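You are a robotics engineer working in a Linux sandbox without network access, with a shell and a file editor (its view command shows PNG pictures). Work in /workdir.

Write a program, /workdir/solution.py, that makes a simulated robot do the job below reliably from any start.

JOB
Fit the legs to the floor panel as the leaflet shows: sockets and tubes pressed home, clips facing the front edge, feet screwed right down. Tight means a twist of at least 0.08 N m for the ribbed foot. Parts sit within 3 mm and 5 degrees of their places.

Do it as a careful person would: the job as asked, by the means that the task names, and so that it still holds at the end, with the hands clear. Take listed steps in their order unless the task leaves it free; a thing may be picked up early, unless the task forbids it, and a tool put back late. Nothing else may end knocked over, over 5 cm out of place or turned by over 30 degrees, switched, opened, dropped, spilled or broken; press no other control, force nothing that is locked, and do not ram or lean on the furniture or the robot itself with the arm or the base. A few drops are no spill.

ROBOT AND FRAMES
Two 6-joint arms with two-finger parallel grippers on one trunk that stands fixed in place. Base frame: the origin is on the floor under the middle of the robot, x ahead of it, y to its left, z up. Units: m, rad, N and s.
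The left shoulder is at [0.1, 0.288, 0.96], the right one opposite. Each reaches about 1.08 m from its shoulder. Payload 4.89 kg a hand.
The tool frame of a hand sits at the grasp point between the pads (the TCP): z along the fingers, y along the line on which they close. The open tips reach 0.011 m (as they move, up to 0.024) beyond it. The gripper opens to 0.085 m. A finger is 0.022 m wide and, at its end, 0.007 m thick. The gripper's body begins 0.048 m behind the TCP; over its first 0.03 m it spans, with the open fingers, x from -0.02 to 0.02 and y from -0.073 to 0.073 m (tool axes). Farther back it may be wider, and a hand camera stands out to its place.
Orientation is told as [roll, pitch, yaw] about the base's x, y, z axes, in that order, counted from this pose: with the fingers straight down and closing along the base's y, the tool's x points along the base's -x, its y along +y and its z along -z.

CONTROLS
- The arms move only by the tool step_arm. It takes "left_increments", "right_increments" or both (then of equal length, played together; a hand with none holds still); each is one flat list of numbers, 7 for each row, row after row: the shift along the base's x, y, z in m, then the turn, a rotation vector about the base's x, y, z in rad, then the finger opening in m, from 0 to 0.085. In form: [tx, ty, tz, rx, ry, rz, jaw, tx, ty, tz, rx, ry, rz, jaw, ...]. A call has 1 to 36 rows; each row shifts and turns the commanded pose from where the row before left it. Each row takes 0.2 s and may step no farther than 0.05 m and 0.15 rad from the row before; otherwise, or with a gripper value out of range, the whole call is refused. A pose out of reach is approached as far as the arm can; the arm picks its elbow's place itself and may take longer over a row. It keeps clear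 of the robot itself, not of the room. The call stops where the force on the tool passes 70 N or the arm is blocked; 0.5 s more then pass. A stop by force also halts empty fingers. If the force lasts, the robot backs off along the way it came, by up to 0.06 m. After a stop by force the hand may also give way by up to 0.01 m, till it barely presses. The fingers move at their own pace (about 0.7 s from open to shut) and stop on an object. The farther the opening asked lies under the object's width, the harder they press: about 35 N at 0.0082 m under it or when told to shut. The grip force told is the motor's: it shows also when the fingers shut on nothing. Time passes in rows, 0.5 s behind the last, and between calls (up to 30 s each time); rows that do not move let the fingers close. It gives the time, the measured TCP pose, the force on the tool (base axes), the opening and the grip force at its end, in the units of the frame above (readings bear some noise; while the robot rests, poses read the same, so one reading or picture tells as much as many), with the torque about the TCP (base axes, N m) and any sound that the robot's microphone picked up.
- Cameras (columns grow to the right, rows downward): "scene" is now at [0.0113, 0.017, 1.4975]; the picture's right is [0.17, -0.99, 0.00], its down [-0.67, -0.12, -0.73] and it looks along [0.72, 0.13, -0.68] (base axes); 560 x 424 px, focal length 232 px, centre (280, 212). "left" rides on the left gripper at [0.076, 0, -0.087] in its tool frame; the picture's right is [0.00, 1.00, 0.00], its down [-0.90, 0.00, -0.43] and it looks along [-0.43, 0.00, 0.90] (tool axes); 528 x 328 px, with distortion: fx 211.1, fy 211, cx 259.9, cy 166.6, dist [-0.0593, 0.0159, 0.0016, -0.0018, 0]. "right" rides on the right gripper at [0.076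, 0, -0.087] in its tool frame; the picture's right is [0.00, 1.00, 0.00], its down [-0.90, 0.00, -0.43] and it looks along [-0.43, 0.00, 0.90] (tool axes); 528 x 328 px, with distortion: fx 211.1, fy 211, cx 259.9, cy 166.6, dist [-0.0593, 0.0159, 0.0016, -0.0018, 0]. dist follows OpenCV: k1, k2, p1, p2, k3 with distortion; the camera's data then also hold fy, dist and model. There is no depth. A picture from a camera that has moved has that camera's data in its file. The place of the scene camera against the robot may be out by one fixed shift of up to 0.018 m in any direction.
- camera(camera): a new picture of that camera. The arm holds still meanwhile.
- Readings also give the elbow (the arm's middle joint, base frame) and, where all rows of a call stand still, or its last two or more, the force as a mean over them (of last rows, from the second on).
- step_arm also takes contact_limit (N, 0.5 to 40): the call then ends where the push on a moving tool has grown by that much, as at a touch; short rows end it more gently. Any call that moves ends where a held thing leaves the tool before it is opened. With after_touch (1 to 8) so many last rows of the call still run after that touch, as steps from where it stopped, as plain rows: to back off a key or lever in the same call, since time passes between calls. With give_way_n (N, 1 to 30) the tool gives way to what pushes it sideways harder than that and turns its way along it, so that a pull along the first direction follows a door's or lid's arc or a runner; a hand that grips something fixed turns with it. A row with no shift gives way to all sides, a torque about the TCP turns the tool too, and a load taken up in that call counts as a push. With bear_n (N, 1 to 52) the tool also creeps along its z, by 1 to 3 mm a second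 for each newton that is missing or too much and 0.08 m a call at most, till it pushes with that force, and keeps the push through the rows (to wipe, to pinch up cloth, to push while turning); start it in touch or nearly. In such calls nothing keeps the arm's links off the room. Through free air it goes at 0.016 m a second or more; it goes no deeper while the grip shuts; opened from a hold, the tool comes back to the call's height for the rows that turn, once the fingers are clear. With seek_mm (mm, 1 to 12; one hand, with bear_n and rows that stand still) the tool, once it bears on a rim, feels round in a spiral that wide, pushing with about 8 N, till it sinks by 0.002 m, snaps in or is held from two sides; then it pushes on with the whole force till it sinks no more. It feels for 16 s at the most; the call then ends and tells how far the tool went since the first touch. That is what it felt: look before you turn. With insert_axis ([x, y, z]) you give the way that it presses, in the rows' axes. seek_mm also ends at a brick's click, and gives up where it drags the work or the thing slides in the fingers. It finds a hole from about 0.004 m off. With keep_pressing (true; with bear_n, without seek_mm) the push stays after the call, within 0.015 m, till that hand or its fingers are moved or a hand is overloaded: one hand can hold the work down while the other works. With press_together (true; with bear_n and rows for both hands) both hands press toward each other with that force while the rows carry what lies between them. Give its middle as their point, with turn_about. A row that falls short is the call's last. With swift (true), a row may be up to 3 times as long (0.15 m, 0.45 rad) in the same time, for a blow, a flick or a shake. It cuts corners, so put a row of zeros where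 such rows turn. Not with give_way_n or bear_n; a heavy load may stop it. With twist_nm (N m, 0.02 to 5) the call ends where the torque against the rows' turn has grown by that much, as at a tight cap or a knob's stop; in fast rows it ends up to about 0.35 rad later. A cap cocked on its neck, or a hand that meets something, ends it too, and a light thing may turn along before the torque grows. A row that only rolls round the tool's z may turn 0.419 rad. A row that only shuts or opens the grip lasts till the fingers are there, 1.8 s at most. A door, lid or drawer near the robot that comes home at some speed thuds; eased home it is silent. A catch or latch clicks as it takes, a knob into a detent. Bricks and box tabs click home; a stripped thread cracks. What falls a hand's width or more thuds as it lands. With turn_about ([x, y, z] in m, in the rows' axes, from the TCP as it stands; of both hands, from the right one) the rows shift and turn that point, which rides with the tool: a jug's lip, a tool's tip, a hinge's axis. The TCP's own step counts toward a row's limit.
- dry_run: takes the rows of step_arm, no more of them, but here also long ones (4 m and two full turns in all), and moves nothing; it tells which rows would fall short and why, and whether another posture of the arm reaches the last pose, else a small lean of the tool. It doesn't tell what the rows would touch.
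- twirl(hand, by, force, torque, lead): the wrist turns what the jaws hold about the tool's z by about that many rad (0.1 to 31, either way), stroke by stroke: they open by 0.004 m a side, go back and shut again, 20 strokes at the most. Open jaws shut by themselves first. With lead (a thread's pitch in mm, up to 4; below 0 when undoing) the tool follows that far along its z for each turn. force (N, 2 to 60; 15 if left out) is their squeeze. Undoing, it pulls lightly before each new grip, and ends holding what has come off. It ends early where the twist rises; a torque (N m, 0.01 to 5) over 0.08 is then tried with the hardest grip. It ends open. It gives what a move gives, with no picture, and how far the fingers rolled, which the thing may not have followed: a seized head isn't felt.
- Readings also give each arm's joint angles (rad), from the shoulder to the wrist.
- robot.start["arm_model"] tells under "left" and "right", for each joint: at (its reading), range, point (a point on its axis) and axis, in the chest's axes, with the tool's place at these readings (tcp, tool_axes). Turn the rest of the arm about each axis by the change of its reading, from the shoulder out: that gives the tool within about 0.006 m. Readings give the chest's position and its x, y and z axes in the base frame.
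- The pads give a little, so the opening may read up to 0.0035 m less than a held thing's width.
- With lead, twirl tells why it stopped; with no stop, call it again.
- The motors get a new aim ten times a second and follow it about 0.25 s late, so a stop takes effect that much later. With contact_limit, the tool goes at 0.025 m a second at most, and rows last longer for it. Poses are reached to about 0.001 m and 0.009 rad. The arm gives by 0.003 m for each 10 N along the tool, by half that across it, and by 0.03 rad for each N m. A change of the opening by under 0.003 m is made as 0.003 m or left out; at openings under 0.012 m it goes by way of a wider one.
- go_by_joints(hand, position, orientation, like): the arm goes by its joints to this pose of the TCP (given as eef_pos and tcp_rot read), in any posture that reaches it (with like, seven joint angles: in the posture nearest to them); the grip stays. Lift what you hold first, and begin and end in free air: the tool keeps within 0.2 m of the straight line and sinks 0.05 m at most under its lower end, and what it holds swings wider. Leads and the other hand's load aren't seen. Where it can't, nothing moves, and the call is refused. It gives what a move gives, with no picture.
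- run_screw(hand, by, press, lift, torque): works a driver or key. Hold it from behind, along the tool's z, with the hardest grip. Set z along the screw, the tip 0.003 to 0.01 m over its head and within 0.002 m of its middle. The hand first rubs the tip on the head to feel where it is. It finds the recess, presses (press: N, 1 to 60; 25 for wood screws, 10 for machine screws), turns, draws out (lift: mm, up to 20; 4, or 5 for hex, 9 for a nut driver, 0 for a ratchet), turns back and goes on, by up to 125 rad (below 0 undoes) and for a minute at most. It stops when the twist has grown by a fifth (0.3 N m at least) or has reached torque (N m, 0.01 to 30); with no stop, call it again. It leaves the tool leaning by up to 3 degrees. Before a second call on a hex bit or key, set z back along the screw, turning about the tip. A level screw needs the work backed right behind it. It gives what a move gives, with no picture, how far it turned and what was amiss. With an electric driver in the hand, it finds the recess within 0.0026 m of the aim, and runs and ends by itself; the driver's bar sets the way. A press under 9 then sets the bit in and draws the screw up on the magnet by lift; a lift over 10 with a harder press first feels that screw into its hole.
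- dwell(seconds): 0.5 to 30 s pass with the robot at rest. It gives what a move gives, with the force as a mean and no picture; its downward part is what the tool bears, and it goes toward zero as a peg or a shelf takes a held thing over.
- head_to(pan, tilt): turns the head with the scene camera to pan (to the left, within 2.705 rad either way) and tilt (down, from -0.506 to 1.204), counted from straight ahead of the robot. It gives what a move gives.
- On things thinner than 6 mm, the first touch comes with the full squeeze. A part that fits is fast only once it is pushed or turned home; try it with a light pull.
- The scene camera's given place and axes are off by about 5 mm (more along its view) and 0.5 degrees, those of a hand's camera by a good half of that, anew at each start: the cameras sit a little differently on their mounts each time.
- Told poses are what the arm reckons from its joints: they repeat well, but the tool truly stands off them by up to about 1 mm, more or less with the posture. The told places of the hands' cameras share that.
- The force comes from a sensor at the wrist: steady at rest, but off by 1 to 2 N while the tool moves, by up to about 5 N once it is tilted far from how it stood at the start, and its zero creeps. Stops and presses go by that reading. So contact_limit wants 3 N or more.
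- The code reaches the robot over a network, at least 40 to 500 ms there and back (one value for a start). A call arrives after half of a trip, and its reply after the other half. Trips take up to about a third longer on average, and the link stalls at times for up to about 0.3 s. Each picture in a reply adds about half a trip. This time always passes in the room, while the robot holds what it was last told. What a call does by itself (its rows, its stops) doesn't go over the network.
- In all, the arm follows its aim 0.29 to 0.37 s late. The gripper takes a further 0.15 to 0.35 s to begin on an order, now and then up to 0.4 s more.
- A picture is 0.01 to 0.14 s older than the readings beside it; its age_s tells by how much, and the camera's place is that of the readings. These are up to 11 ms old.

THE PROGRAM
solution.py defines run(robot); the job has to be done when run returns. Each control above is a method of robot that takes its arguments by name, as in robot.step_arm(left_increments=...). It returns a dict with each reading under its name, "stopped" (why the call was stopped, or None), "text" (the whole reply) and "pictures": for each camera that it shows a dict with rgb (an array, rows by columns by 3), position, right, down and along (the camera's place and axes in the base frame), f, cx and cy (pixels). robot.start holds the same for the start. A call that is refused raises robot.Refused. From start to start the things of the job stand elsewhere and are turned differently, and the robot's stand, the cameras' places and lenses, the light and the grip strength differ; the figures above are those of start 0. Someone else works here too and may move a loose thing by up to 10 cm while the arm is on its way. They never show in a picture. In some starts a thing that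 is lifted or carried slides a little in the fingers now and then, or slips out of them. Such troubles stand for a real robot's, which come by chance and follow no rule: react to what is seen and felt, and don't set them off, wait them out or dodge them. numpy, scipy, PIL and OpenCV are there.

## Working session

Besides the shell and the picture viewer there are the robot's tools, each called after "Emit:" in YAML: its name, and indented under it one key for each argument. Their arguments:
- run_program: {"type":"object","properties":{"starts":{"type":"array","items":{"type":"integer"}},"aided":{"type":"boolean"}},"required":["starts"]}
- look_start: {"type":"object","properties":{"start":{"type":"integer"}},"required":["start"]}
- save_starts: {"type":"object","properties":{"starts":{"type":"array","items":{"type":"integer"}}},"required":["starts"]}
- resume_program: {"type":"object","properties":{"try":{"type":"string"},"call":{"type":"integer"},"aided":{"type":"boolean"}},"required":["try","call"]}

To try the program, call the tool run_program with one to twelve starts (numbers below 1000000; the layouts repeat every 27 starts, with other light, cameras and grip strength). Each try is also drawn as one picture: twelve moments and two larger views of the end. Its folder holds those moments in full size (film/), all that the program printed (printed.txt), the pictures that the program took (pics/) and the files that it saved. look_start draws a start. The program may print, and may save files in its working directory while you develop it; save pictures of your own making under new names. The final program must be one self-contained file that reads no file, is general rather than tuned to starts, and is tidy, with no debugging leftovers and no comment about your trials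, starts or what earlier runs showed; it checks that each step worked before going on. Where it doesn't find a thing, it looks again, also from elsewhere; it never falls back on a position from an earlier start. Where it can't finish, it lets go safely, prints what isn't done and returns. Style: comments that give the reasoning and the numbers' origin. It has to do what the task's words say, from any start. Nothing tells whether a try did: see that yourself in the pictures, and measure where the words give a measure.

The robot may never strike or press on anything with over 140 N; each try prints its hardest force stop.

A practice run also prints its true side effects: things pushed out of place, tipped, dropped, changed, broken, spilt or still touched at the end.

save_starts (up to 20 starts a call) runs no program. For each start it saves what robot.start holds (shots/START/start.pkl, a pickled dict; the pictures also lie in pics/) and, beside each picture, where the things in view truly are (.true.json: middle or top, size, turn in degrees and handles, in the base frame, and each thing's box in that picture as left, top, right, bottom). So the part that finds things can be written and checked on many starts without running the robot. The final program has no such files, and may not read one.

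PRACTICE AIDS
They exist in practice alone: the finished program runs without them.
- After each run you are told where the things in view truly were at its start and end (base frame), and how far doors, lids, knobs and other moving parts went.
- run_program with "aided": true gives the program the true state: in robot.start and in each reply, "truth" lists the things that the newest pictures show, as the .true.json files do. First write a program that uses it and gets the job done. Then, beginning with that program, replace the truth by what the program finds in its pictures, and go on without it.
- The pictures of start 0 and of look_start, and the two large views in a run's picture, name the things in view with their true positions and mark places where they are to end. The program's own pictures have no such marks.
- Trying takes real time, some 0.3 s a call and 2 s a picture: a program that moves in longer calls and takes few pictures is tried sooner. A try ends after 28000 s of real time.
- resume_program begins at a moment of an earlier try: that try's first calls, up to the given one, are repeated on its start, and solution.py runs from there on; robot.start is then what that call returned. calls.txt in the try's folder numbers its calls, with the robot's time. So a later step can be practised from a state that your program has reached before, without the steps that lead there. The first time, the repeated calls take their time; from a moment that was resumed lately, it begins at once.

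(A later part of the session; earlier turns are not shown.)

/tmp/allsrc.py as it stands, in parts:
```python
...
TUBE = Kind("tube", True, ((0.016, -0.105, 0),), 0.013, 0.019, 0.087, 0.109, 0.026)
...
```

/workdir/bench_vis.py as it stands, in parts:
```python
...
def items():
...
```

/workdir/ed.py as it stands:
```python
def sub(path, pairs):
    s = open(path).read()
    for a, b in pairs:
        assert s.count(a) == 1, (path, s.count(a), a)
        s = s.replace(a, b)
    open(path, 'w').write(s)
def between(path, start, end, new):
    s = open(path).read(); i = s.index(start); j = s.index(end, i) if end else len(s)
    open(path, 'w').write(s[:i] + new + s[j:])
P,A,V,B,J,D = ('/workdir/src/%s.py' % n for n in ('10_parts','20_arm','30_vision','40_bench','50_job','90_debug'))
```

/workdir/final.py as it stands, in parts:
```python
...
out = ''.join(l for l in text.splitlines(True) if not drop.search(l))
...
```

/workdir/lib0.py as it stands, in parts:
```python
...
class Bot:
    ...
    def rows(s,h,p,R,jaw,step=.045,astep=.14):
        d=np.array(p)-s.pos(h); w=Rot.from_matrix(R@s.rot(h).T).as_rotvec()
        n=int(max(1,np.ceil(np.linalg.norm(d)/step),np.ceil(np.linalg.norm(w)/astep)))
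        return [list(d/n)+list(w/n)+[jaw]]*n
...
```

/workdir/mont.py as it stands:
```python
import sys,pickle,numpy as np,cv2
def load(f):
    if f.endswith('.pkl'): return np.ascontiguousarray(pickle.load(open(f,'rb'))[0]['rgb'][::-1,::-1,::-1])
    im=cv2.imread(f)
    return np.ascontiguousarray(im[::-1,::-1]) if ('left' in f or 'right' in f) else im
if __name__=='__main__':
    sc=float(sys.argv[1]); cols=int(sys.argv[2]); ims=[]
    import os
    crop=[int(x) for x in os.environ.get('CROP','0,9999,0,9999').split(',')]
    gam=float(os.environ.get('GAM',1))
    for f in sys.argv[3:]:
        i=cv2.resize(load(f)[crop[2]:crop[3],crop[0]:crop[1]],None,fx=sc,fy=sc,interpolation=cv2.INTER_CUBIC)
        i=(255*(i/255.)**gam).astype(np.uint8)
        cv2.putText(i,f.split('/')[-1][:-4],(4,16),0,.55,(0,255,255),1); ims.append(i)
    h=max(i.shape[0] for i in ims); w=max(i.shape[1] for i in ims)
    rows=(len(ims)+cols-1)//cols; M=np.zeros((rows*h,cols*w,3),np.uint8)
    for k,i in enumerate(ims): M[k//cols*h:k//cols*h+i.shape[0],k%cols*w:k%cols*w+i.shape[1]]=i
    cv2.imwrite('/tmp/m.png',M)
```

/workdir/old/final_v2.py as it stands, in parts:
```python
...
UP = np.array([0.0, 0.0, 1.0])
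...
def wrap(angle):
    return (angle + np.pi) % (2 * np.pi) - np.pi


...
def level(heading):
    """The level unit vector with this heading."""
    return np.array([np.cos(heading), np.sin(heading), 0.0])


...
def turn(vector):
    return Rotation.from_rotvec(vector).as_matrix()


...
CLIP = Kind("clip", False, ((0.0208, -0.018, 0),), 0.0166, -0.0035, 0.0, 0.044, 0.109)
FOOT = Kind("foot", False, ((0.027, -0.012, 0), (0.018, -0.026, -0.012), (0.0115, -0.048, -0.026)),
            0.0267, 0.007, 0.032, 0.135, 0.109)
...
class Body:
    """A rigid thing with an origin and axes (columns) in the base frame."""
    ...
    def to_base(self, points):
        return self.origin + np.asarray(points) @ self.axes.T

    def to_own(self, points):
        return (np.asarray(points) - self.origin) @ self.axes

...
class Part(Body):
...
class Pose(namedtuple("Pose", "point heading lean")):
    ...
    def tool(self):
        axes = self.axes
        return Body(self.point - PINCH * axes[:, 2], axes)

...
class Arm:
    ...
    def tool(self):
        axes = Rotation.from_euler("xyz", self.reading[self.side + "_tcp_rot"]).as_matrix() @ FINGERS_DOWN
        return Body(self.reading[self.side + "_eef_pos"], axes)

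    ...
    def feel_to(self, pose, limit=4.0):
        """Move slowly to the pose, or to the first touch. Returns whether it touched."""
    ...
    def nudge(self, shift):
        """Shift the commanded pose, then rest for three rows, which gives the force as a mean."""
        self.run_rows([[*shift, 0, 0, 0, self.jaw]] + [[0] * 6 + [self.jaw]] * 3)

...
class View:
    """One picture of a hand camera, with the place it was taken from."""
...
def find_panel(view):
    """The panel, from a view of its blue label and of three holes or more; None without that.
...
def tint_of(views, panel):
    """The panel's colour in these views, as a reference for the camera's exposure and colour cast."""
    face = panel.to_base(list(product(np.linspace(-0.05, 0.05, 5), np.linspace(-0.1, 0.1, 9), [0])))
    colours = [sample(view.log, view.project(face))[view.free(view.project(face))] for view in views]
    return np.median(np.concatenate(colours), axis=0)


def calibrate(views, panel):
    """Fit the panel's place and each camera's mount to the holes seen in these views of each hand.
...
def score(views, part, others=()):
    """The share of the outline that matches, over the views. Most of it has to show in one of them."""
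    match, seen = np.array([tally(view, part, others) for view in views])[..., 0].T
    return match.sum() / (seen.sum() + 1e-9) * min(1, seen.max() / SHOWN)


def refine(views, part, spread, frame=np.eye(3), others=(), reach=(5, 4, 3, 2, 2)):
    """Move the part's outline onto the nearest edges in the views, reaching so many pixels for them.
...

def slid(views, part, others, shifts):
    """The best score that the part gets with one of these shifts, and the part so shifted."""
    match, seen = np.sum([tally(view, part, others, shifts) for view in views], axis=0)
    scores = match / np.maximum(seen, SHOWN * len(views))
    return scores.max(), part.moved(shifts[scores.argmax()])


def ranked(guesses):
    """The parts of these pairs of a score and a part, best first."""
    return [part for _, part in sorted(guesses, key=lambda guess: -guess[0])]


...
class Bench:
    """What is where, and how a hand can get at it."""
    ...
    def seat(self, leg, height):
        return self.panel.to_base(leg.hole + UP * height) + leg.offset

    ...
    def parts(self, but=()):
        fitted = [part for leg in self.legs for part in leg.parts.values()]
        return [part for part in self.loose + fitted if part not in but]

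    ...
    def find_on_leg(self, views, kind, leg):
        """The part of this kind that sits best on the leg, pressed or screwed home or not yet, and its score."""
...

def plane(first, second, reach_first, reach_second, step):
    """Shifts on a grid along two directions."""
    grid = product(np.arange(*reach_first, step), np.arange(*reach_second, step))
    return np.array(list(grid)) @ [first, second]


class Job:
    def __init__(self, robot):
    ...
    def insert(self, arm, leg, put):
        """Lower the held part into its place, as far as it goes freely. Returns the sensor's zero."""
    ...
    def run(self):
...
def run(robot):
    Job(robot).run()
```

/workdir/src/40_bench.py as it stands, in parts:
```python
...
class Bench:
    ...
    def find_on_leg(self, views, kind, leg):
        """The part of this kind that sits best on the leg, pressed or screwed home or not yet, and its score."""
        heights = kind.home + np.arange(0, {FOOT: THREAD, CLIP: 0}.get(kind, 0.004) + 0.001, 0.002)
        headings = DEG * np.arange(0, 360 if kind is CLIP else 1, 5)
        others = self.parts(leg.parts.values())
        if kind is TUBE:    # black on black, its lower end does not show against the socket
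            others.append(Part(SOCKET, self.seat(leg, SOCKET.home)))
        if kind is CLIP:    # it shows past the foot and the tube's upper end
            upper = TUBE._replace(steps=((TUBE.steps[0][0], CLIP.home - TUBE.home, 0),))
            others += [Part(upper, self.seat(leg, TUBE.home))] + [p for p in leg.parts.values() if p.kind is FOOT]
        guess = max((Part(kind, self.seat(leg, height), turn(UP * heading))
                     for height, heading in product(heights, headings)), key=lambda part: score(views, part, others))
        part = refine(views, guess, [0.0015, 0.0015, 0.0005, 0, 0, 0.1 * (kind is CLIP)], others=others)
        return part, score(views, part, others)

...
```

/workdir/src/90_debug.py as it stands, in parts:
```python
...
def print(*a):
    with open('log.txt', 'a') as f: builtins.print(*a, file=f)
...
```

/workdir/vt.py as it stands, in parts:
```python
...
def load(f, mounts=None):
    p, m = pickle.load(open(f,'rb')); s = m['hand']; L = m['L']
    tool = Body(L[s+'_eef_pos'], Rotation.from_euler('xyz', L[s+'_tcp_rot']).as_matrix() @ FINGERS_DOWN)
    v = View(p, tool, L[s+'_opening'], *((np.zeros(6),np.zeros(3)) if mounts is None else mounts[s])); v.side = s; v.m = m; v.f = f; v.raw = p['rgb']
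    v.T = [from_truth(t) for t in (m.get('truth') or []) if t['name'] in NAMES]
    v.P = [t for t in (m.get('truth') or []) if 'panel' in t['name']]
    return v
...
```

Emit:
resume_program:
  try: "056_start225"
  call: 506

```text
start 225: the program ran to its end; ended at 1203 s after 11 calls; force stops 0; side effects: legs foot0 is still touched; picture: runs/057_start225/film.png
truly, at the start (base frame, m): plinth clip middle [0.913, 0.598, 0.766], turned -90.0 degrees; plinth clip middle [0.913, -0.158, 0.766], turned -90.0 degrees; leg socket middle [0.727, 0.482, 0.771], turned -90.0 degrees; leg tube middle [0.915, 0.46, 0.804], turned -90.0 degrees; ribbed foot middle [0.82, 0.482, 0.778], turned -90.0 degrees; leg socket middle [0.727, 0.577, 0.771], turned -90.0 degrees; leg tube middle [0.915, 0.525, 0.804], turned -90.0 degrees; ribbed foot middle [0.82, 0.577, 0.778], turned -90.0 degrees; leg socket middle [0.727, -0.042, 0.771], turned -90.0 degrees; leg tube middle [0.915, -0.02, 0.804], turned -90.0 degrees; ribbed foot middle [0.82, -0.042, 0.778], turned -90.0 degrees; leg socket middle [0.727, -0.137, 0.771], turned -90.0 degrees; leg tube middle [0.915, -0.085, 0.804], turned -90.0 degrees; ribbed foot middle [0.82, -0.137, 0.778], turned -90.0 degrees
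truly, at the end (base frame, m): plinth clip middle [0.744, 0.355, 0.81], turned -92.0 degrees; plinth clip middle [0.743, 0.084, 0.81], turned -90.0 degrees; leg socket middle [0.891, 0.354, 0.778], turned -100.0 degrees; leg tube middle [0.891, 0.354, 0.835], turned -87.0 degrees; ribbed foot middle [0.892, 0.354, 0.905], turned -98.0 degrees; leg socket middle [0.751, 0.355, 0.778], turned -109.0 degrees; leg tube middle [0.751, 0.354, 0.827], turned -102.0 degrees; ribbed foot middle [0.82, 0.577, 0.778], turned -90.0 degrees; leg socket middle [0.89, 0.084, 0.778], turned -78.0 degrees; leg tube middle [0.89, 0.084, 0.827], turned -161.0 degrees; ribbed foot middle [0.89, 0.084, 0.881], turned -166.0 degrees; leg socket middle [0.75, 0.085, 0.778], turned -78.0 degrees; leg tube middle [0.75, 0.085, 0.827], turned -75.0 degrees; ribbed foot middle [0.82, -0.137, 0.778], turned -90.0 degrees; leg leaflet middle [1.081, 0.293, 0.873], turned -91.0 degrees; unit floor panel middle [0.82, 0.219, 0.761], turned -90.0 degrees
start pos [0.8899, 0.3533, 0.934] F [-0.7, 0.1, 0.2] M [0.0, -0.1, -0.01] stop  heard None
down pos [0.8891, 0.3536, 0.9288] F [-0.7, 0.2, -0.3] M [0.01, -0.04, -0.01] stop stopped in row 3 (left hand): the force on the tool changed by as much as was asked; the c heard pop
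rest pos [0.8891, 0.3536, 0.9293] F [-0.7, 0.0, -0.2] M [0.04, 0.0, -0.01] stop  heard None
rest pos [0.8891, 0.3536, 0.9293] F [-0.7, 0.0, -0.1] M [0.04, -0.01, 0.0] stop  heard None
up pos [0.8899, 0.3535, 0.9298] F [-1.9, 0.3, -0.3] M [0.03, 0.04, -0.01] stop  heard None
up pos [0.8898, 0.3536, 0.9309] F [-1.4, 0.4, -0.1] M [-0.01, -0.02, -0.01] stop  heard None
up pos [0.8894, 0.3538, 0.9316] F [-1.2, 0.1, -0.5] M [0.01, -0.08, -0.01] stop  heard None
up pos [0.8894, 0.3538, 0.9316] F [-1.0, -0.2, -0.3] M [0.05, -0.06, -0.02] stop  heard None
up pos [0.8893, 0.3536, 0.9323] F [-0.9, -0.3, -0.3] M [0.06, -0.08, -0.01] stop  heard None
up pos [0.8895, 0.3537, 0.9334] F [-1.0, 0.3, -0.2] M [-0.02, -0.11, -0.02] stop  heard None
up pos [0.8894, 0.3535, 0.9339] F [-0.8, 0.3, -0.5] M [-0.04, -0.09, -0.01] stop  heard None
up pos [0.8892, 0.3535, 0.9348] F [-0.7, 0.1, -0.5] M [-0.02, -0.12, -0.01] stop  heard None
```

```bash
cd /workdir && cp old/final_v2.py solution.py
```

```text
(no output)
```

```bash
cd /workdir && P=runs/056_start228/pics && GAM=0.7 python3 mont.py 0.9 3 $P/{339,344,359,380,382,389,396,398,772,784,792,800}_left.png && grep -n "def square_clip" -A34 src/50_job.py && grep -n "def insert" -A24 src/50_job.py && grep camera runs/056_start228/calls.txt | tail -50 | tr '\n' ';'
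```

```text
435:    def square_clip(self, leg):
436-        """See that the clip is down and faces the front. If not, swing it round with its plate between the jaws."""
437-        bench, ahead = self.bench, self.bench.panel.heading
438-        arm = min(self.arms, key=lambda arm: gap_xy(bench.seat(leg, 0), arm.base))
439-
440-        def before(angle, gap, height=CLIP.home + 0.004, lean=25 * DEG):
441-            return Pose(bench.seat(leg, height) - gap * level(ahead + angle), ahead + angle, lean)
442-
443-        for _ in range(5):
444-            tag(self, "final")
445-            view = self.look_from(arm, before(0, 0.08, 0.1, 15 * DEG))
446-            clip, merit = bench.find_on_leg([view], CLIP, leg)
447-            log_on_leg(self, leg, clip, merit)
448-            if merit < GLIMPSED:
449-                raise Trouble("the %s clip is not to be seen in its place" % leg.name)
450-            leg.parts[CLIP] = clip
451-            leg.offset[:2] += (clip.origin - bench.seat(leg, 0))[:2]
452-            askew = wrap(clip.heading + np.pi - ahead)
453-            if abs(askew) < 2.5 * DEG:  # half of what is allowed, and three times the error of seeing it
454-                return
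455-            # The jaws leave the 44 mm plate a millimetre of play, which is a degree either way.
456-            arm.go(before(askew, 0.08), jaw=0.06)
457-            if arm.feel_to(before(askew, 0.04)):
458-                raise Trouble("the fingers met something on the way to the %s clip" % leg.name)
459-            arm.set_jaws(0.045)
460-            end = -np.sign(askew) * DEG
461-            arm.go(*(before(angle, 0.04) for angle in np.linspace(askew, end, 5)), within=0.0007)
462-            arm.set_jaws(0.06)
463-            arm.go(before(end, 0.08))
464-        raise Trouble("the %s clip does not turn to the front" % leg.name)
465-
466-    # ---- the order of work
467-
468-    def fit(self, leg, last):
469-        """Build the leg up to this kind of part."""
242:    def insert(self, arm, leg, put):
243-        """Lower the held part into its place, as far as it goes freely. Returns the sensor's zero."""
244-        bench, kind, depth = self.bench, arm.load.kind, 0
245-        for count, aside in enumerate(PECKS):
246-            if count < 2 or depth > 0.002:  # a jam may have shifted it in the fingers
247-                put = self.aim(arm, leg, put)
248-            goal = bench.seat(leg, kind.mouth + 0.004) + aside
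249-            arm.go(arm.lower_end_at(put, goal + UP * 0.004), step=0.02)
250-            arm.nudge(goal - arm.held().lower_end)
251-            log(arm, "miss %s" % (1000 * (goal - arm.held().lower_end)).round(1))
252-            zero = arm.force
253-            # The push fits go on till they meet their catch.
254-            rest = kind.home + LET_GO[kind] - 0.004 * kind.black
255-            touched = arm.feel_to(arm.pose.shifted(UP * (rest - bench.height(leg, arm.held().origin))))
256-            depth = kind.mouth - bench.height(leg, arm.held().lower_end)
257-            log(arm, "peck %d touched %s depth %.1f %s" % (count, touched, 1000 * depth, (arm.force - zero).round(1)))
258-            # A clip slides all the way. One that stops near the tube's end has jammed, and would tip if let go.
259-            if not touched or depth > (0.04 if kind is CLIP else 0.004):
260-                return zero
261-            arm.nudge(UP * (max(depth, 0) + 0.008))
262-        raise Trouble("the %s does not go into its place" % kind.name)
263-
264-    def place(self, kind, leg):
265-        arm, put = self.fetch(kind, leg)
266-        if kind.black:
257 614.0 s camera;271 651.7 s camera;280 669.8 s camera;286 681.1 s camera;297 705.6 s camera;302 714.6 s camera;304 719.0 s camera;306 724.1 s camera;309 732.5 s camera;311 736.9 s camera;313 741.2 s camera;316 755.6 s camera;321 764.1 s camera;323 768.5 s camera;325 772.7 s camera;328 781.0 s camera;330 785.2 s camera;332 789.6 s camera;335 804.0 s camera;337 811.3 s camera;344 824.8 s camera;351 840.9 s camera;353 845.8 s camera;359 858.2 s camera;403 1028.0 s camera;446 1104.5 s camera;462 1127.1 s camera;469 1140.8 s camera;515 1311.8 s camera;529 1335.4 s camera;537 1350.0 s camera;595 1596.3 s camera;615 1631.3 s camera;621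 1643.7 s camera;688 1944.1 s camera;711 1975.1 s camera;722 1994.5 s camera;730 2010.3 s camera;738 2025.6 s camera;746 2041.6 s camera;757 2062.6 s camera;759 2067.0 s camera;761 2071.2 s camera;764 2079.5 s camera;766 2084.0 s camera;768 2088.2 s camera;771 2102.0 s camera;782 2120.9 s camera;784 2125.2 s camera;792 2141.6 s camera;
```

View /tmp/m.png

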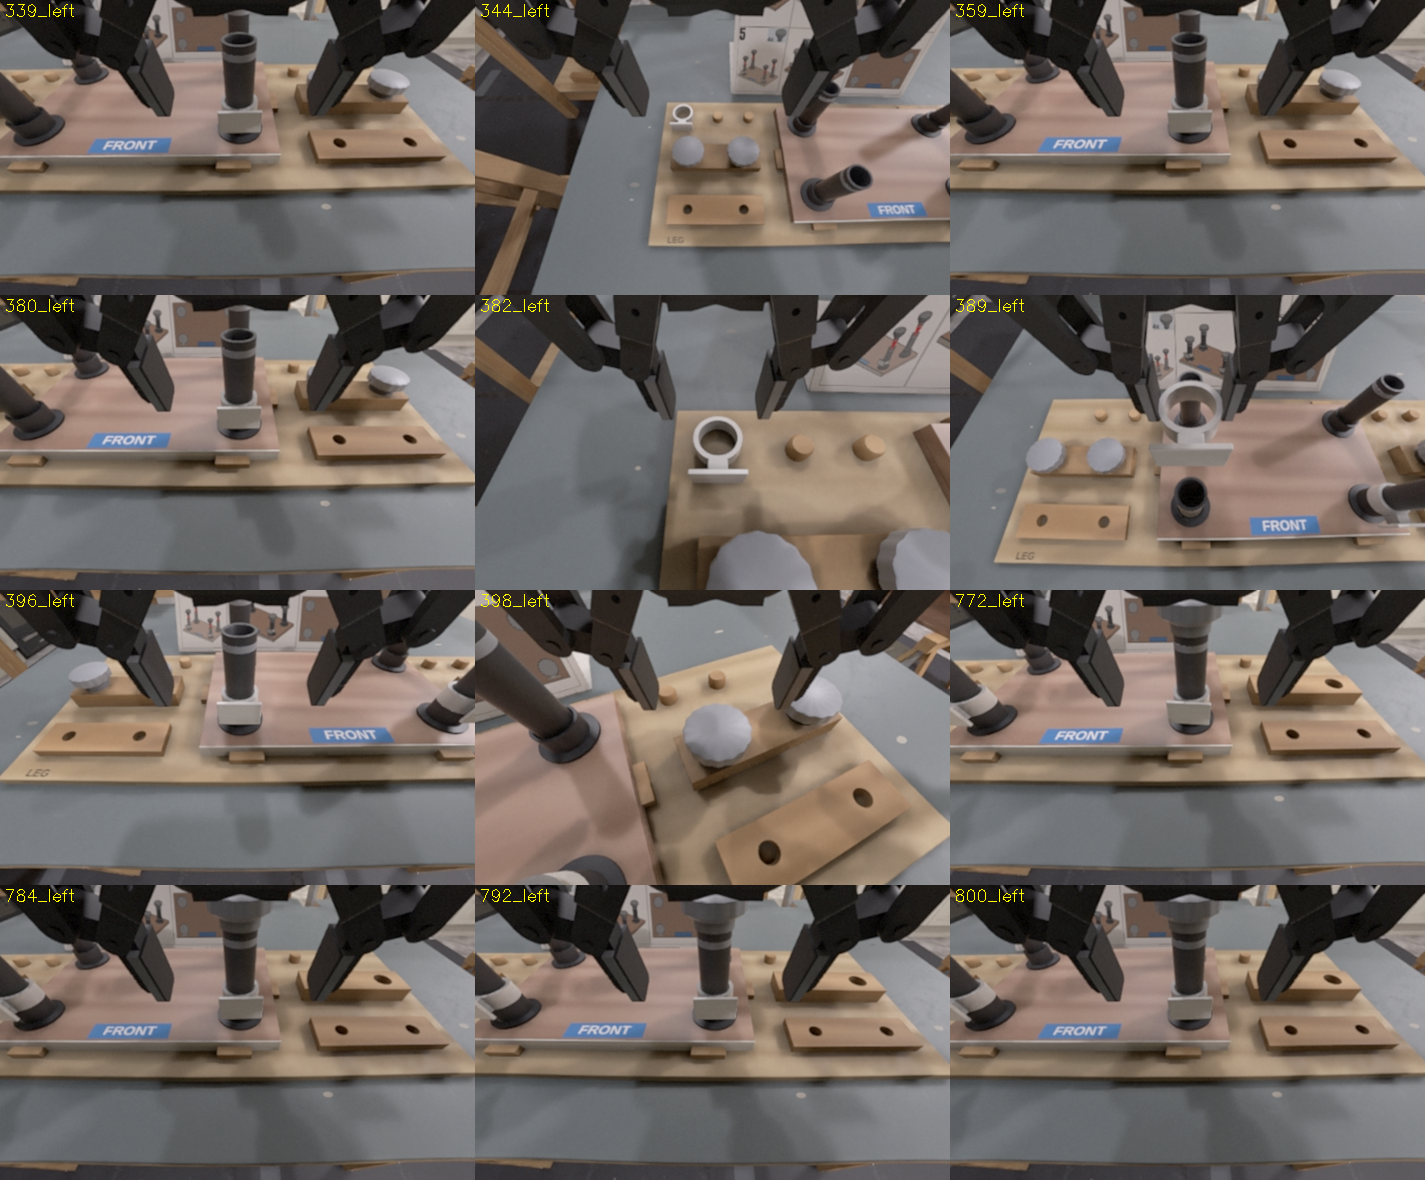

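```bash
cd /workdir && cat runs/056_start228/pics/339_left.json | head -c 900; echo; cat > /tmp/off.py <<'EOF'
import sys, json, glob, pickle, os
sys.path.insert(0, '/workdir')
import numpy as np, cv2
import importlib.util
def module(path):
    spec = importlib.util.spec_from_file_location('S', path); m = importlib.util.module_from_spec(spec); spec.loader.exec_module(m); return m
def pic(f):
    d = json.load(open(f[:-4] + '.json')); d['rgb'] = cv2.imread(f)[..., ::-1].copy(); return d
def view(S, f, mount=np.zeros(6), tint=np.zeros(3)):
    d = pic(f); cam = np.array([d[k] for k in ('right', 'down', 'along')]).T
    own = np.array([[0, 1, 0], [-0.9026, 0, -0.4305], [-0.4305, 0, 0.9026]]).T
    axes = cam @ own.T
    return S.View(d, S.Body(np.array(d['position']) - axes @ [0.076, 0, -0.087], axes), 0.085, mount, tint)
def prepare(run):
    S = module('/workdir/old/final_v2.py')
    fs = sorted(f for f in glob.glob(run + '/pics/*.png') if not os.path.basename(f).startswith('000'))
    for k, f in enumerate(fs):
        panel = S.find_panel(view(S, f))
        if panel is not None: break
    views = [[view(S, f) for f in fs[k+1:k+8]], [view(S, f) for f in fs[k+8:k+15]]]
    panel, mounts = S.calibrate(views, panel)
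    tints = [S.tint_of(v, panel) for v in views]
    looks = []
    for f in fs[k+15:]:
        h = int('right' in f); v = view(S, f, mounts[h], tints[h])
        p = panel.to_own(v.tool.to_base([0, 0, S.PINCH]))
        if abs(p[0] + 0.15) < 0.012 and abs(abs(p[1]) - 0.135) < 0.012 and abs(p[2] - 0.1) < 0.012:
            looks.append((f, h, 2 + int(p[1] > 0)))
    return dict(panel=(panel.origin, panel.axes), mounts=mounts, tints=tints, looks=looks, first=fs[k+1:k+15])
if __name__ == '__main__':
    from multiprocessing import Pool
    runs = sorted(glob.glob('/workdir/runs/05[456]_start*'))
    with Pool(2) as p: out = dict(zip(runs, p.map(prepare, runs)))
    pickle.dump(out, open('/tmp/off.pkl', 'wb'))
    for r, o in out.items(): print(r[-3:], o['panel'][0].round(4), len(o['looks']))
EOF
time OMP_NUM_THREADS=1 python3 /tmp/off.py
```

```text
{"position": [0.5691, 0.0354, 0.9449], "right": [0.0068, 1.0, 0.0016], "down": [0.7622, -0.0062, 0.6474], "along": [0.6473, -0.0032, -0.7622], "f": 211.1, "cx": 259.9, "cy": 166.6, "fy": 211.0, "dist": [-0.0593, 0.0159, 0.0016, -0.0018, 0], "model": "radial", "age_s": 0.105}
200 [0.8209 0.1698 0.7697] 4
201 [0.8194 0.1695 0.7694] 5
202 [0.8191 0.1701 0.7689] 4
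203 [0.8205 0.1703 0.7693] 6
204 [0.8202 0.2212 0.7692] 8
205 [0.8198 0.1691 0.7698] 5
206 [0.8205 0.2192 0.7695] 5
207 [0.8206 0.171  0.7692] 6
208 [0.8199 0.2195 0.7698] 6
209 [0.82   0.1703 0.7699] 5
210 [0.8206 0.1708 0.7691] 4
211 [0.8208 0.17   0.77  ] 5
212 [0.8189 0.1698 0.7693] 5
213 [0.8211 0.1702 0.7697] 4
214 [0.8205 0.1702 0.7697] 4
215 [0.8199 0.2197 0.769 ] 5
216 [0.8195 0.1705 0.7694] 4
217 [0.8211 0.1705 0.7694] 5
218 [0.8196 0.1698 0.7693] 7
219 [0.8199 0.1705 0.7695] 4
220 [0.8207 0.1699 0.7695] 5
221 [0.8198 0.1696 0.7699] 4
222 [0.8197 0.1688 0.7692] 4
223 [0.8194 0.1695 0.7693] 7
224 [0.8191 0.1698 0.7702] 4
225 [0.8207 0.2196 0.7687] 2
226 [0.8194 0.1701 0.7696] 5
227 [0.8209 0.1698 0.7701] 5
228 [0.8207 0.17   0.769 ] 13
229 [0.8181 0.1701 0.7689] 6
230 [0.8207 0.1703 0.7695] 4
231 [0.8205 0.221  0.7704] 6
real	0m28.634s
user	0m48.367s
sys	0m4.755s
```

```bash
cd /workdir && cat > /tmp/off2.py <<'EOF'
import sys, pickle; sys.path.insert(0, '/tmp')
from off import *
O = pickle.load(open('/tmp/off.pkl', 'rb'))
def bench_for(S, o, late):
    b = S.Bench(S.Body(*o['panel']))
    for leg in b.legs:
        for kind in (S.SOCKET, S.TUBE) + ((S.FOOT,) if late else ()):
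            leg.parts[kind] = S.Part(kind, b.seat(leg, kind.home))
    return b
def one(run):
    S = module(sys.argv[1]); o = O[run]; out = []
    for f, h, li in o['looks']:
        late = int(os.path.basename(f)[:3]) > 500
        b = bench_for(S, o, late); leg = b.legs[li]
        v = view(S, f, o['mounts'][h], o['tints'][h])
        for _ in range(2):
            clip, merit = b.find_on_leg([v], S.CLIP, leg)
            leg.offset[:2] += (clip.origin - b.seat(leg, 0))[:2]
            if _ == 0: first = np.degrees(S.wrap(clip.heading + np.pi - b.panel.heading))
        out.append('%s%s %.2f %+.1f/%+.1f' % (os.path.basename(f)[:3], 'RL'[li - 2], merit, first, np.degrees(S.wrap(clip.heading + np.pi - b.panel.heading))))
    return run[-3:] + '  ' + ' | '.join(out)
if __name__ == '__main__':
    from multiprocessing import Pool
    with Pool(2) as p: print('\n'.join(p.map(one, [r for r in O if len(sys.argv) < 3 or r[-3:] in sys.argv[2:]])))
EOF
time OMP_NUM_THREADS=1 python3 /tmp/off2.py old/final_v2.py
```

```text
200  302R 0.62 -0.0/-0.2 | 319L 0.64 -1.5/-1.5 | 706R 0.64 -0.1/-0.2 | 708L 0.66 -0.3/-0.3
201  292R 0.52 -0.1/-0.0 | 311L 0.51 -6.1/-6.1 | 319L 0.56 +1.1/+1.3 | 623R 0.55 -0.8/-0.9 | 625L 0.60 +1.3/+0.9
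202  290R 0.62 +0.0/+0.0 | 306L 0.63 +0.3/+0.5 | 701R 0.62 -0.8/-1.0 | 703L 0.61 +0.3/-0.2
203  272R 0.64 +8.0/+8.0 | 283R 0.62 -2.1/-2.3 | 301L 0.64 -0.0/-0.1 | 579R 0.62 -3.8/-3.9 | 589R 0.64 +0.5/+0.5 | 591L 0.63 +0.2/+0.1
204  269R 0.58 -1.0/-1.0 | 287L 0.61 -5.2/-5.2 | 295L 0.65 -1.6/-1.6 | 592R 0.64 +0.3/-0.0 | 601R 0.64 -3.9/-4.0 | 612R 0.64 -0.3/-0.2 | 614L 0.62 -1.7/-1.3 | 622L 0.65 -0.5/-0.2
205  284R 0.63 -0.3/-0.2 | 300L 0.64 -4.1/-4.2 | 308L 0.64 +0.3/+0.5 | 799R 0.64 +0.2/+0.3 | 801L 0.64 +0.7/+0.6
206  287R 0.63 +0.4/+0.4 | 303L 0.66 -3.7/-3.6 | 311L 0.63 +1.5/+1.4 | 666R 0.61 +0.3/+0.3 | 668L 0.60 +2.0/+2.1
207  289R 0.61 +0.4/+0.3 | 305L 0.61 -4.2/-4.3 | 314L 0.64 -0.6/-0.6 | 657R 0.60 -2.5/-2.4 | 665R 0.58 -2.6/-2.2 | 667L 0.61 -0.5/-0.5
208  303R 0.60 -1.4/-1.4 | 319L 0.64 -4.7/-5.0 | 331L 0.62 +2.4/+2.2 | 601R 0.62 -0.6/-0.4 | 603L 0.63 +2.9/+2.6 | 612L 0.64 +0.6/+0.5
209  295R 0.61 +0.0/+0.1 | 311L 0.63 -3.2/-3.2 | 323L 0.64 +0.1/+0.0 | 735R 0.58 +0.5/+0.5 | 737L 0.61 +0.6/+0.5
210  280R 0.63 -0.3/-0.2 | 296L 0.65 -0.2/+0.1 | 566R 0.63 -2.4/-2.1 | 568L 0.64 -0.3/-0.4
211  319R 0.67 +0.9/+0.9 | 335L 0.61 -2.5/-2.3 | 343L 0.63 +0.3/+0.4 | 792R 0.62 -0.9/-0.9 | 794L 0.65 +0.8/+0.7
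212  277R 0.58 -1.5/-1.6 | 297L 0.60 -3.6/-3.4 | 306L 0.64 +0.3/+0.4 | 602R 0.62 -2.2/-2.2 | 604L 0.59 +1.5/+1.3
213  288R 0.62 -1.1/-1.0 | 306L 0.65 -2.1/-2.3 | 729R 0.62 -2.5/-2.3 | 731L 0.64 -2.0/-2.3
214  304R 0.59 -0.3/-0.4 | 322L 0.60 -1.6/-1.6 | 660R 0.59 +1.3/+1.3 | 662L 0.62 -2.5/-2.3
215  283R 0.56 -4.2/-4.3 | 293R 0.57 +1.0/+1.0 | 309L 0.57 -1.1/-1.1 | 603R 0.57 -0.5/-0.4 | 605L 0.61 -0.9/-0.6
216  278R 0.60 -0.0/+0.0 | 294L 0.59 +0.1/+0.2 | 687R 0.58 +0.5/+0.3 | 689L 0.57 -0.1/-0.0
217  328R 0.62 -2.0/-2.0 | 344L 0.63 -4.9/-5.0 | 353L 0.64 -0.8/-0.8 | 713R 0.63 -0.9/-0.9 | 715L 0.64 -1.0/-0.8
218  294R 0.55 +2.7/+2.7 | 303R 0.60 -0.6/-0.6 | 319L 0.64 -0.3/-0.2 | 658R 0.58 -3.8/-4.0 | 668R 0.57 +0.9/+0.9 | 676R 0.61 +0.9/+1.1 | 678L 0.60 -0.0/-0.1
219  285R 0.62 -1.3/-1.4 | 301L 0.65 -0.5/-0.5 | 589R 0.62 -0.8/-0.8 | 591L 0.66 -0.6/-0.6
220  286R 0.59 +0.0/+0.0 | 303L 0.66 +2.0/+2.0 | 633R 0.63 -2.5/-2.7 | 641R 0.64 +0.3/+0.2 | 643L 0.66 +2.0/+2.1
221  317R 0.65 -1.6/-1.6 | 334L 0.63 -0.6/-0.6 | 657R 0.64 -1.3/-1.2 | 659L 0.63 -0.7/-0.8
222  321R 0.62 -1.1/-1.0 | 337L 0.65 -0.3/-0.3 | 807R 0.62 -1.8/-1.7 | 809L 0.64 -1.0/-1.1
223  330R 0.59 -1.9/-1.7 | 346L 0.58 -4.9/-4.8 | 354L 0.60 -4.7/+1.2 | 917R 0.61 +2.5/-2.1 | 926R 0.55 -4.6/+1.7 | 934R 0.45 +41.5/-4.1 | 936L 0.58 +1.4/+1.6
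224  286R 0.64 -0.6/-0.6 | 329L 0.62 -0.9/-0.9 | 806R 0.63 -1.6/-1.3 | 808L 0.65 -0.9/-1.2
225  312R 0.60 -0.2/-0.2 | 330L 0.61 -1.1/-1.2
226  297R 0.57 +2.9/+2.8 | 307R 0.58 +0.9/+0.9 | 323L 0.55 -1.1/-1.3 | 728R 0.53 +1.9/+2.0 | 730L 0.60 -1.8/-1.8
227  285R 0.60 -1.2/-1.2 | 301L 0.65 -2.5/-2.5 | 309L 0.66 +1.5/+1.5 | 602R 0.62 -1.1/-1.1 | 604L 0.66 +2.1/+2.0
228  339R 0.53 +0.3/+0.3 | 359R 0.52 -0.3/-0.2 | 380R 0.53 +0.9/+1.0 | 396L 0.56 -0.7/-0.7 | 772R 0.55 -5.6/-5.4 | 784R 0.54 +1.1/+1.1 | 792R 0.46 -5.0/-5.0 | 800R 0.55 +1.7/+1.7 | 808R 0.43 +7.5/-5.7 | 834R 0.54 +0.9/+0.9 | 845R 0.52 +1.2/+1.0 | 847L 0.57 -4.9/-4.9 | 855L 0.48 -6.8/+4.7
229  281R 0.59 -2.3/-2.5 | 300L 0.61 -3.5/-3.5 | 308L 0.65 +1.8/+1.7 | 707R 0.61 -2.6/-2.7 | 715R 0.58 +1.3/+1.3 | 717L 0.63 +1.1/+1.0
230  338R 0.63 -2.1/-2.2 | 396L 0.65 -2.1/-2.2 | 665R 0.61 -1.1/-0.9 | 668L 0.64 -2.3/-2.4
231  276R 0.58 -1.0/-1.1 | 292L 0.63 -1.3/-1.3 | 590R 0.61 -3.5/-3.5 | 598R 0.59 -2.8/-2.7 | 606R 0.60 -1.6/-1.7 | 608L 0.68 -1.5/-1.1
real	0m33.417s
user	0m59.949s
sys	0m0.645s
```

```bash
cd /workdir && cp -r src old/src_v6 && grep -n "def find_on_leg" -A18 src/40_bench.py && ./py - <<'EOF'
from ed import *
sub(J, [('''                return zero
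            arm.nudge(UP * (max(depth, 0) + 0.008))
''', '''                return zero
            stopped = arm.pose
            arm.nudge(UP * (max(depth, 0) + 0.008))
            # A foot that hangs lower than it was seen has not missed but caught in its thread, and is
            # heard to pull the tube out of its catch. Lifted on, it would take the tube along.
            if kind is FOOT and not leg.snapped:
                arm.feel_to(stopped)
                return zero
'''),
('''def plane(first, second, reach_first, reach_second, step):
    """Shifts on a grid along two directions."""
    grid = product(np.arange(*reach_first, step), np.arange(*reach_second, step))
    return np.array(list(grid)) @ [first, second]


''', '')])
sub(V, [('''def slid(views, part, others, shifts):''', '''def plane(first, second, reach_first, reach_second, step):
    """Shifts on a grid along two directions."""
    grid = product(np.arange(*reach_first, step), np.arange(*reach_second, step))
    return np.array(list(grid)) @ [first, second]


def slid(views, part, others, shifts):''')])
sub(B, [('''        guess = max((Part(kind, self.seat(leg, height), turn(UP * heading))
                     for height, heading in product(heights, headings)), key=lambda part: score(views, part, others))
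        part = refine(views, guess, [0.0015, 0.0015, 0.0005, 0, 0, 0.1 * (kind is CLIP)], others=others)
''', '''        guesses = [Part(kind, self.seat(leg, height), turn(UP * heading))
                   for height, heading in product(heights, headings)]
        if kind is CLIP:    # a turn of 5 degrees moves its plate as much as a leg that stands 3 mm off
            shifts = plane(level(0), level(np.pi / 2), (-0.003, 0.0035), (-0.003, 0.0035), 0.001)
            guesses = ranked(slid(views, guess, others, shifts) for guess in guesses)[:5]
        else:
            guesses = [max(guesses, key=lambda guess: score(views, guess, others))]
        spread = [0.0015, 0.0015, 0.0005, 0, 0, 0.1 * (kind is CLIP)]
        part = max((refine(views, guess, spread, others=others) for guess in guesses),
                   key=lambda part: score(views, part, others))
''')])
EOF
python3 final.py /tmp/new.py && cat > /tmp/off3.py <<'EOF'
import sys, pickle; sys.path.insert(0, '/tmp')
from off2 import *
def one(run):
    o = O[run]; out = []
    for name in sys.argv[1].split(','):
        S = module(name); rows = []
        for f, h, li in o['looks']:
            late = int(os.path.basename(f)[:3]) > 500
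            v = view(S, f, o['mounts'][h], o['tints'][h]); r = []
            for off in ((0, 0), (2, 0), (-2, 0), (0, 2), (0, -2)):
                b = bench_for(S, o, late); leg = b.legs[li]; leg.offset[:2] = np.array(off) / 1000
                clip, merit = b.find_on_leg([v], S.CLIP, leg)
                r.append((merit, np.degrees(S.wrap(clip.heading + np.pi - b.panel.heading))))
            r = np.array(r); rows.append('%s %.2f %+.1f..%+.1f' % (os.path.basename(f)[:3], r[:, 0].min(), r[:, 1].min(), r[:, 1].max()))
        out.append(run[-3:] + ' ' + name[-6:] + '  ' + ' | '.join(rows))
    return '\n'.join(out)
if __name__ == '__main__':
    from multiprocessing import Pool
    with Pool(2) as p: print('\n'.join(p.map(one, [r for r in O if len(sys.argv) < 3 or r[-3:] in sys.argv[2:]], 1)))
EOF
time OMP_NUM_THREADS=1 python3 /tmp/off3.py old/final_v2.py,/tmp/new.py 228 223 201 226 215 200 218 231
```

```text
117:    def find_on_leg(self, views, kind, leg):
118-        """The part of this kind that sits best on the leg, pressed or screwed home or not yet, and its score."""
119-        heights = kind.home + np.arange(0, {FOOT: THREAD, CLIP: 0}.get(kind, 0.004) + 0.001, 0.002)
120-        headings = DEG * np.arange(0, 360 if kind is CLIP else 1, 5)
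121-        others = self.parts(leg.parts.values())
122-        if kind is TUBE:    # black on black, its lower end does not show against the socket
123-            others.append(Part(SOCKET, self.seat(leg, SOCKET.home)))
124-        if kind is CLIP:    # it shows past the foot and the tube's upper end
125-            upper = TUBE._replace(steps=((TUBE.steps[0][0], CLIP.home - TUBE.home, 0),))
126-            others += [Part(upper, self.seat(leg, TUBE.home))] + [p for p in leg.parts.values() if p.kind is FOOT]
127-        guess = max((Part(kind, self.seat(leg, height), turn(UP * heading))
128-                     for height, heading in product(heights, headings)), key=lambda part: score(views, part, others))
129-        part = refine(views, guess, [0.0015, 0.0015, 0.0005, 0, 0, 0.1 * (kind is CLIP)], others=others)
130-        return part, score(views, part, others)
131-
132-    # ---- room for the hand
133-
134-    def clearance(self, points, but=()):
135-        own = self.panel.to_own(points)
never used: {}
undefined: set()
1719 lines; long: []
200 _v2.py  302 0.63 -0.3..+0.1 | 319 0.47 -1.8..+33.6 | 706 0.54 -7.8..+0.1 | 708 0.54 -0.7..+7.4
200 new.py  302 0.62 -0.3..+0.1 | 319 0.64 -1.7..-1.4 | 706 0.64 -0.4..-0.0 | 708 0.66 -0.4..-0.2
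201 _v2.py  292 0.38 -0.1..+65.6 | 311 0.40 -6.6..+27.6 | 319 0.57 +1.1..+1.6 | 623 0.43 -7.2..-0.7 | 625 0.45 +1.0..+4.6
201 new.py  292 0.55 -179.7..+0.3 | 311 0.60 -6.7..-5.7 | 319 0.58 +1.1..+1.8 | 623 0.51 -171.7..-0.8 | 625 0.57 +0.8..+179.2
215 _v2.py  283 0.45 -7.9..-3.9 | 293 0.47 +0.4..+5.9 | 309 0.57 -1.6..-0.7 | 603 0.57 -0.9..-0.5 | 605 0.58 -1.4..-0.5
215 new.py  283 0.56 -4.4..-4.1 | 293 0.57 +0.9..+1.2 | 309 0.57 -1.4..-0.7 | 603 0.55 -1.0..-0.5 | 605 0.58 -1.0..+173.1
218 _v2.py  294 0.36 -31.8..+3.2 | 303 0.40 -8.3..-0.4 | 319 0.63 -0.8..-0.1 | 658 0.38 -6.0..-3.6 | 668 0.38 -6.8..+0.9 | 676 0.36 -6.1..+1.2 | 678 0.59 -0.5..+0.1
218 new.py  294 0.55 +2.7..+2.8 | 303 0.60 -0.9..-0.4 | 319 0.64 -3.1..+0.3 | 658 0.59 -4.1..-3.4 | 668 0.57 +0.5..+0.9 | 676 0.61 +0.8..+1.1 | 678 0.59 -0.3..+0.1
223 _v2.py  330 0.35 -2.0..+4.2 | 346 0.50 -5.2..+1.1 | 354 0.33 -4.7..+8.1 | 917 0.45 -2.7..+38.0 | 926 0.39 -4.6..+43.9 | 934 0.35 -7.7..+69.3 | 936 0.36 +0.9..+7.3
223 new.py  330 0.55 -174.2..+179.7 | 346 0.50 -5.2..+166.5 | 354 0.59 +0.9..+173.8 | 917 0.57 -163.7..-1.8 | 926 0.55 -174.7..+2.0 | 934 0.50 -162.0..+166.4 | 936 0.58 -177.6..+1.7
226 _v2.py  297 0.39 +2.6..+43.2 | 307 0.48 -6.4..+1.3 | 323 0.55 -1.4..-1.0 | 728 0.53 +1.7..+2.3 | 730 0.58 -2.3..-1.1
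226 new.py  297 0.57 +2.6..+3.2 | 307 0.58 +1.0..+161.6 | 323 0.55 -1.3..+172.6 | 728 0.53 +2.0..+2.2 | 730 0.61 -2.3..+170.2
228 _v2.py  339 0.44 +0.2..+7.1 | 359 0.49 -4.0..+0.5 | 380 0.46 -5.5..+1.0 | 396 0.38 -4.6..+5.6 | 772 0.52 -6.1..-5.4 | 784 0.41 +0.6..+5.5 | 792 0.46 -5.0..+5.6 | 800 0.35 -43.2..+1.7 | 808 0.40 -5.7..+7.5 | 834 0.48 -5.1..+1.1 | 845 0.44 +0.9..+5.7 | 847 0.53 -6.7..-4.9 | 855 0.43 -6.9..+3.2
228 new.py  339 0.53 +0.3..+174.1 | 359 0.52 -162.7..+0.3 | 380 0.53 +0.7..+158.1 | 396 0.56 -0.8..+179.6 | 772 0.52 -179.7..-5.4 | 784 0.55 -175.0..+1.0 | 792 0.55 +0.4..+160.2 | 800 0.61 -158.7..+2.0 | 808 0.55 -166.0..+149.2 | 834 0.54 -172.3..+0.9 | 845 0.54 -163.0..+178.5 | 847 0.57 -5.7..+165.1 | 855 0.55 -1.5..+172.3
231 _v2.py  276 0.51 -1.2..+4.3 | 292 0.62 -1.4..-0.7 | 590 0.61 -3.7..-3.4 | 598 0.43 -4.5..-2.7 | 606 0.43 -9.3..-1.4 | 608 0.36 -7.8..-1.0
231 new.py  276 0.58 -1.7..-0.8 | 292 0.63 -1.4..-1.2 | 590 0.59 -3.5..-3.4 | 598 0.66 -2.7..-2.6 | 606 0.61 -1.6..+155.0 | 608 0.64 -1.4..+172.7
real	1m2.089s
user	1m51.098s
sys	0m0.308s
```

```bash
cd /workdir && cat > /tmp/off4.py <<'EOF'
import sys, pickle; sys.path.insert(0, '/tmp')
from off2 import *
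def one(run):
    o = O[run]; S = module('/tmp/new.py'); rows = []
    for f, h, li in o['looks']:
        late = int(os.path.basename(f)[:3]) > 500
        v = view(S, f, o['mounts'][h], o['tints'][h]); b = bench_for(S, o, late); leg = b.legs[li]
        upper = S.TUBE._replace(steps=((0.016, S.CLIP.home - S.TUBE.home, 0),))
        others = b.parts(leg.parts.values()) + [S.Part(upper, b.seat(leg, S.TUBE.home))] + [p for p in leg.parts.values() if p.kind is S.FOOT]
        shifts = S.plane(S.level(0), S.level(np.pi / 2), (-0.003, 0.0035), (-0.003, 0.0035), 0.001)
        r = []
        for lo, hi in ((-15, 16), (20, 91), (95, 266), (270, 341)):
            gs = [S.Part(S.CLIP, b.seat(leg, S.CLIP.home), S.turn(S.UP * (b.panel.heading + np.pi + a * S.DEG))) for a in range(lo, hi, 5)]
            gs = S.ranked(S.slid([v], g, others, shifts) for g in gs)[:3]
            ps = [S.refine([v], g, [0.0015, 0.0015, 0.0005, 0, 0, 0.1], others=others) for g in gs]
            p = max(ps, key=lambda p: S.score([v], p, others))
            r.append('%.2f' % S.score([v], p, others))
        rows.append(os.path.basename(f)[:3] + ' ' + '/'.join(r))
    return run[-3:] + '  ' + ' | '.join(rows)
if __name__ == '__main__':
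    from multiprocessing import Pool
    with Pool(2) as p: print('\n'.join(p.map(one, [r for r in O if r[-3:] in sys.argv[1:]], 1)))
EOF
time OMP_NUM_THREADS=1 python3 /tmp/off4.py 228 223 201 226 215 200 218 231
```

```text
200  302 0.63/0.47/0.54/0.48 | 319 0.65/0.48/0.51/0.46 | 706 0.64/0.46/0.49/0.58 | 708 0.66/0.48/0.42/0.49
201  292 0.52/0.48/0.51/0.44 | 311 0.61/0.52/0.55/0.54 | 319 0.60/0.41/0.57/0.48 | 623 0.56/0.47/0.45/0.45 | 625 0.58/0.42/0.54/0.40
215  283 0.61/0.46/0.55/0.50 | 293 0.57/0.47/0.50/0.45 | 309 0.57/0.45/0.46/0.45 | 603 0.58/0.41/0.48/0.46 | 605 0.58/0.42/0.45/0.46
218  294 0.57/0.43/0.49/0.42 | 303 0.61/0.47/0.50/0.47 | 319 0.64/0.43/0.49/0.48 | 658 0.75/0.49/0.48/0.54 | 668 0.58/0.41/0.47/0.44 | 676 0.60/0.52/0.52/0.49 | 678 0.60/0.40/0.43/0.48
223  330 0.60/0.47/0.59/0.53 | 346 0.57/0.46/0.51/0.50 | 354 0.59/0.47/0.58/0.52 | 917 0.59/0.50/0.57/0.52 | 926 0.54/0.52/0.57/0.51 | 934 0.52/0.52/0.55/0.50 | 936 0.58/0.50/0.56/0.48
226  297 0.57/0.51/0.47/0.48 | 307 0.58/0.47/0.47/0.50 | 323 0.55/0.40/0.48/0.53 | 728 0.53/0.48/0.47/0.43 | 730 0.61/0.48/0.51/0.52
228  339 0.53/0.45/0.45/0.44 | 359 0.52/0.46/0.49/0.46 | 380 0.53/0.43/0.39/0.48 | 396 0.56/0.47/0.51/0.47 | 772 0.52/0.53/0.50/0.47 | 784 0.54/0.41/0.51/0.42 | 792 0.55/0.41/0.42/0.45 | 800 0.60/0.54/0.47/0.41 | 808 0.54/0.45/0.59/0.41 | 834 0.54/0.43/0.47/0.45 | 845 0.53/0.50/0.44/0.41 | 847 0.66/0.54/0.57/0.48 | 855 0.54/0.46/0.55/0.47
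231  276 0.59/0.47/0.49/0.51 | 292 0.63/0.44/0.55/0.47 | 590 0.68/0.51/0.60/0.47 | 598 0.70/0.60/0.51/0.60 | 606 0.60/0.47/0.56/0.46 | 608 0.64/0.43/0.51/0.49
real	0m12.984s
user	0m23.415s
sys	0m0.270s
```

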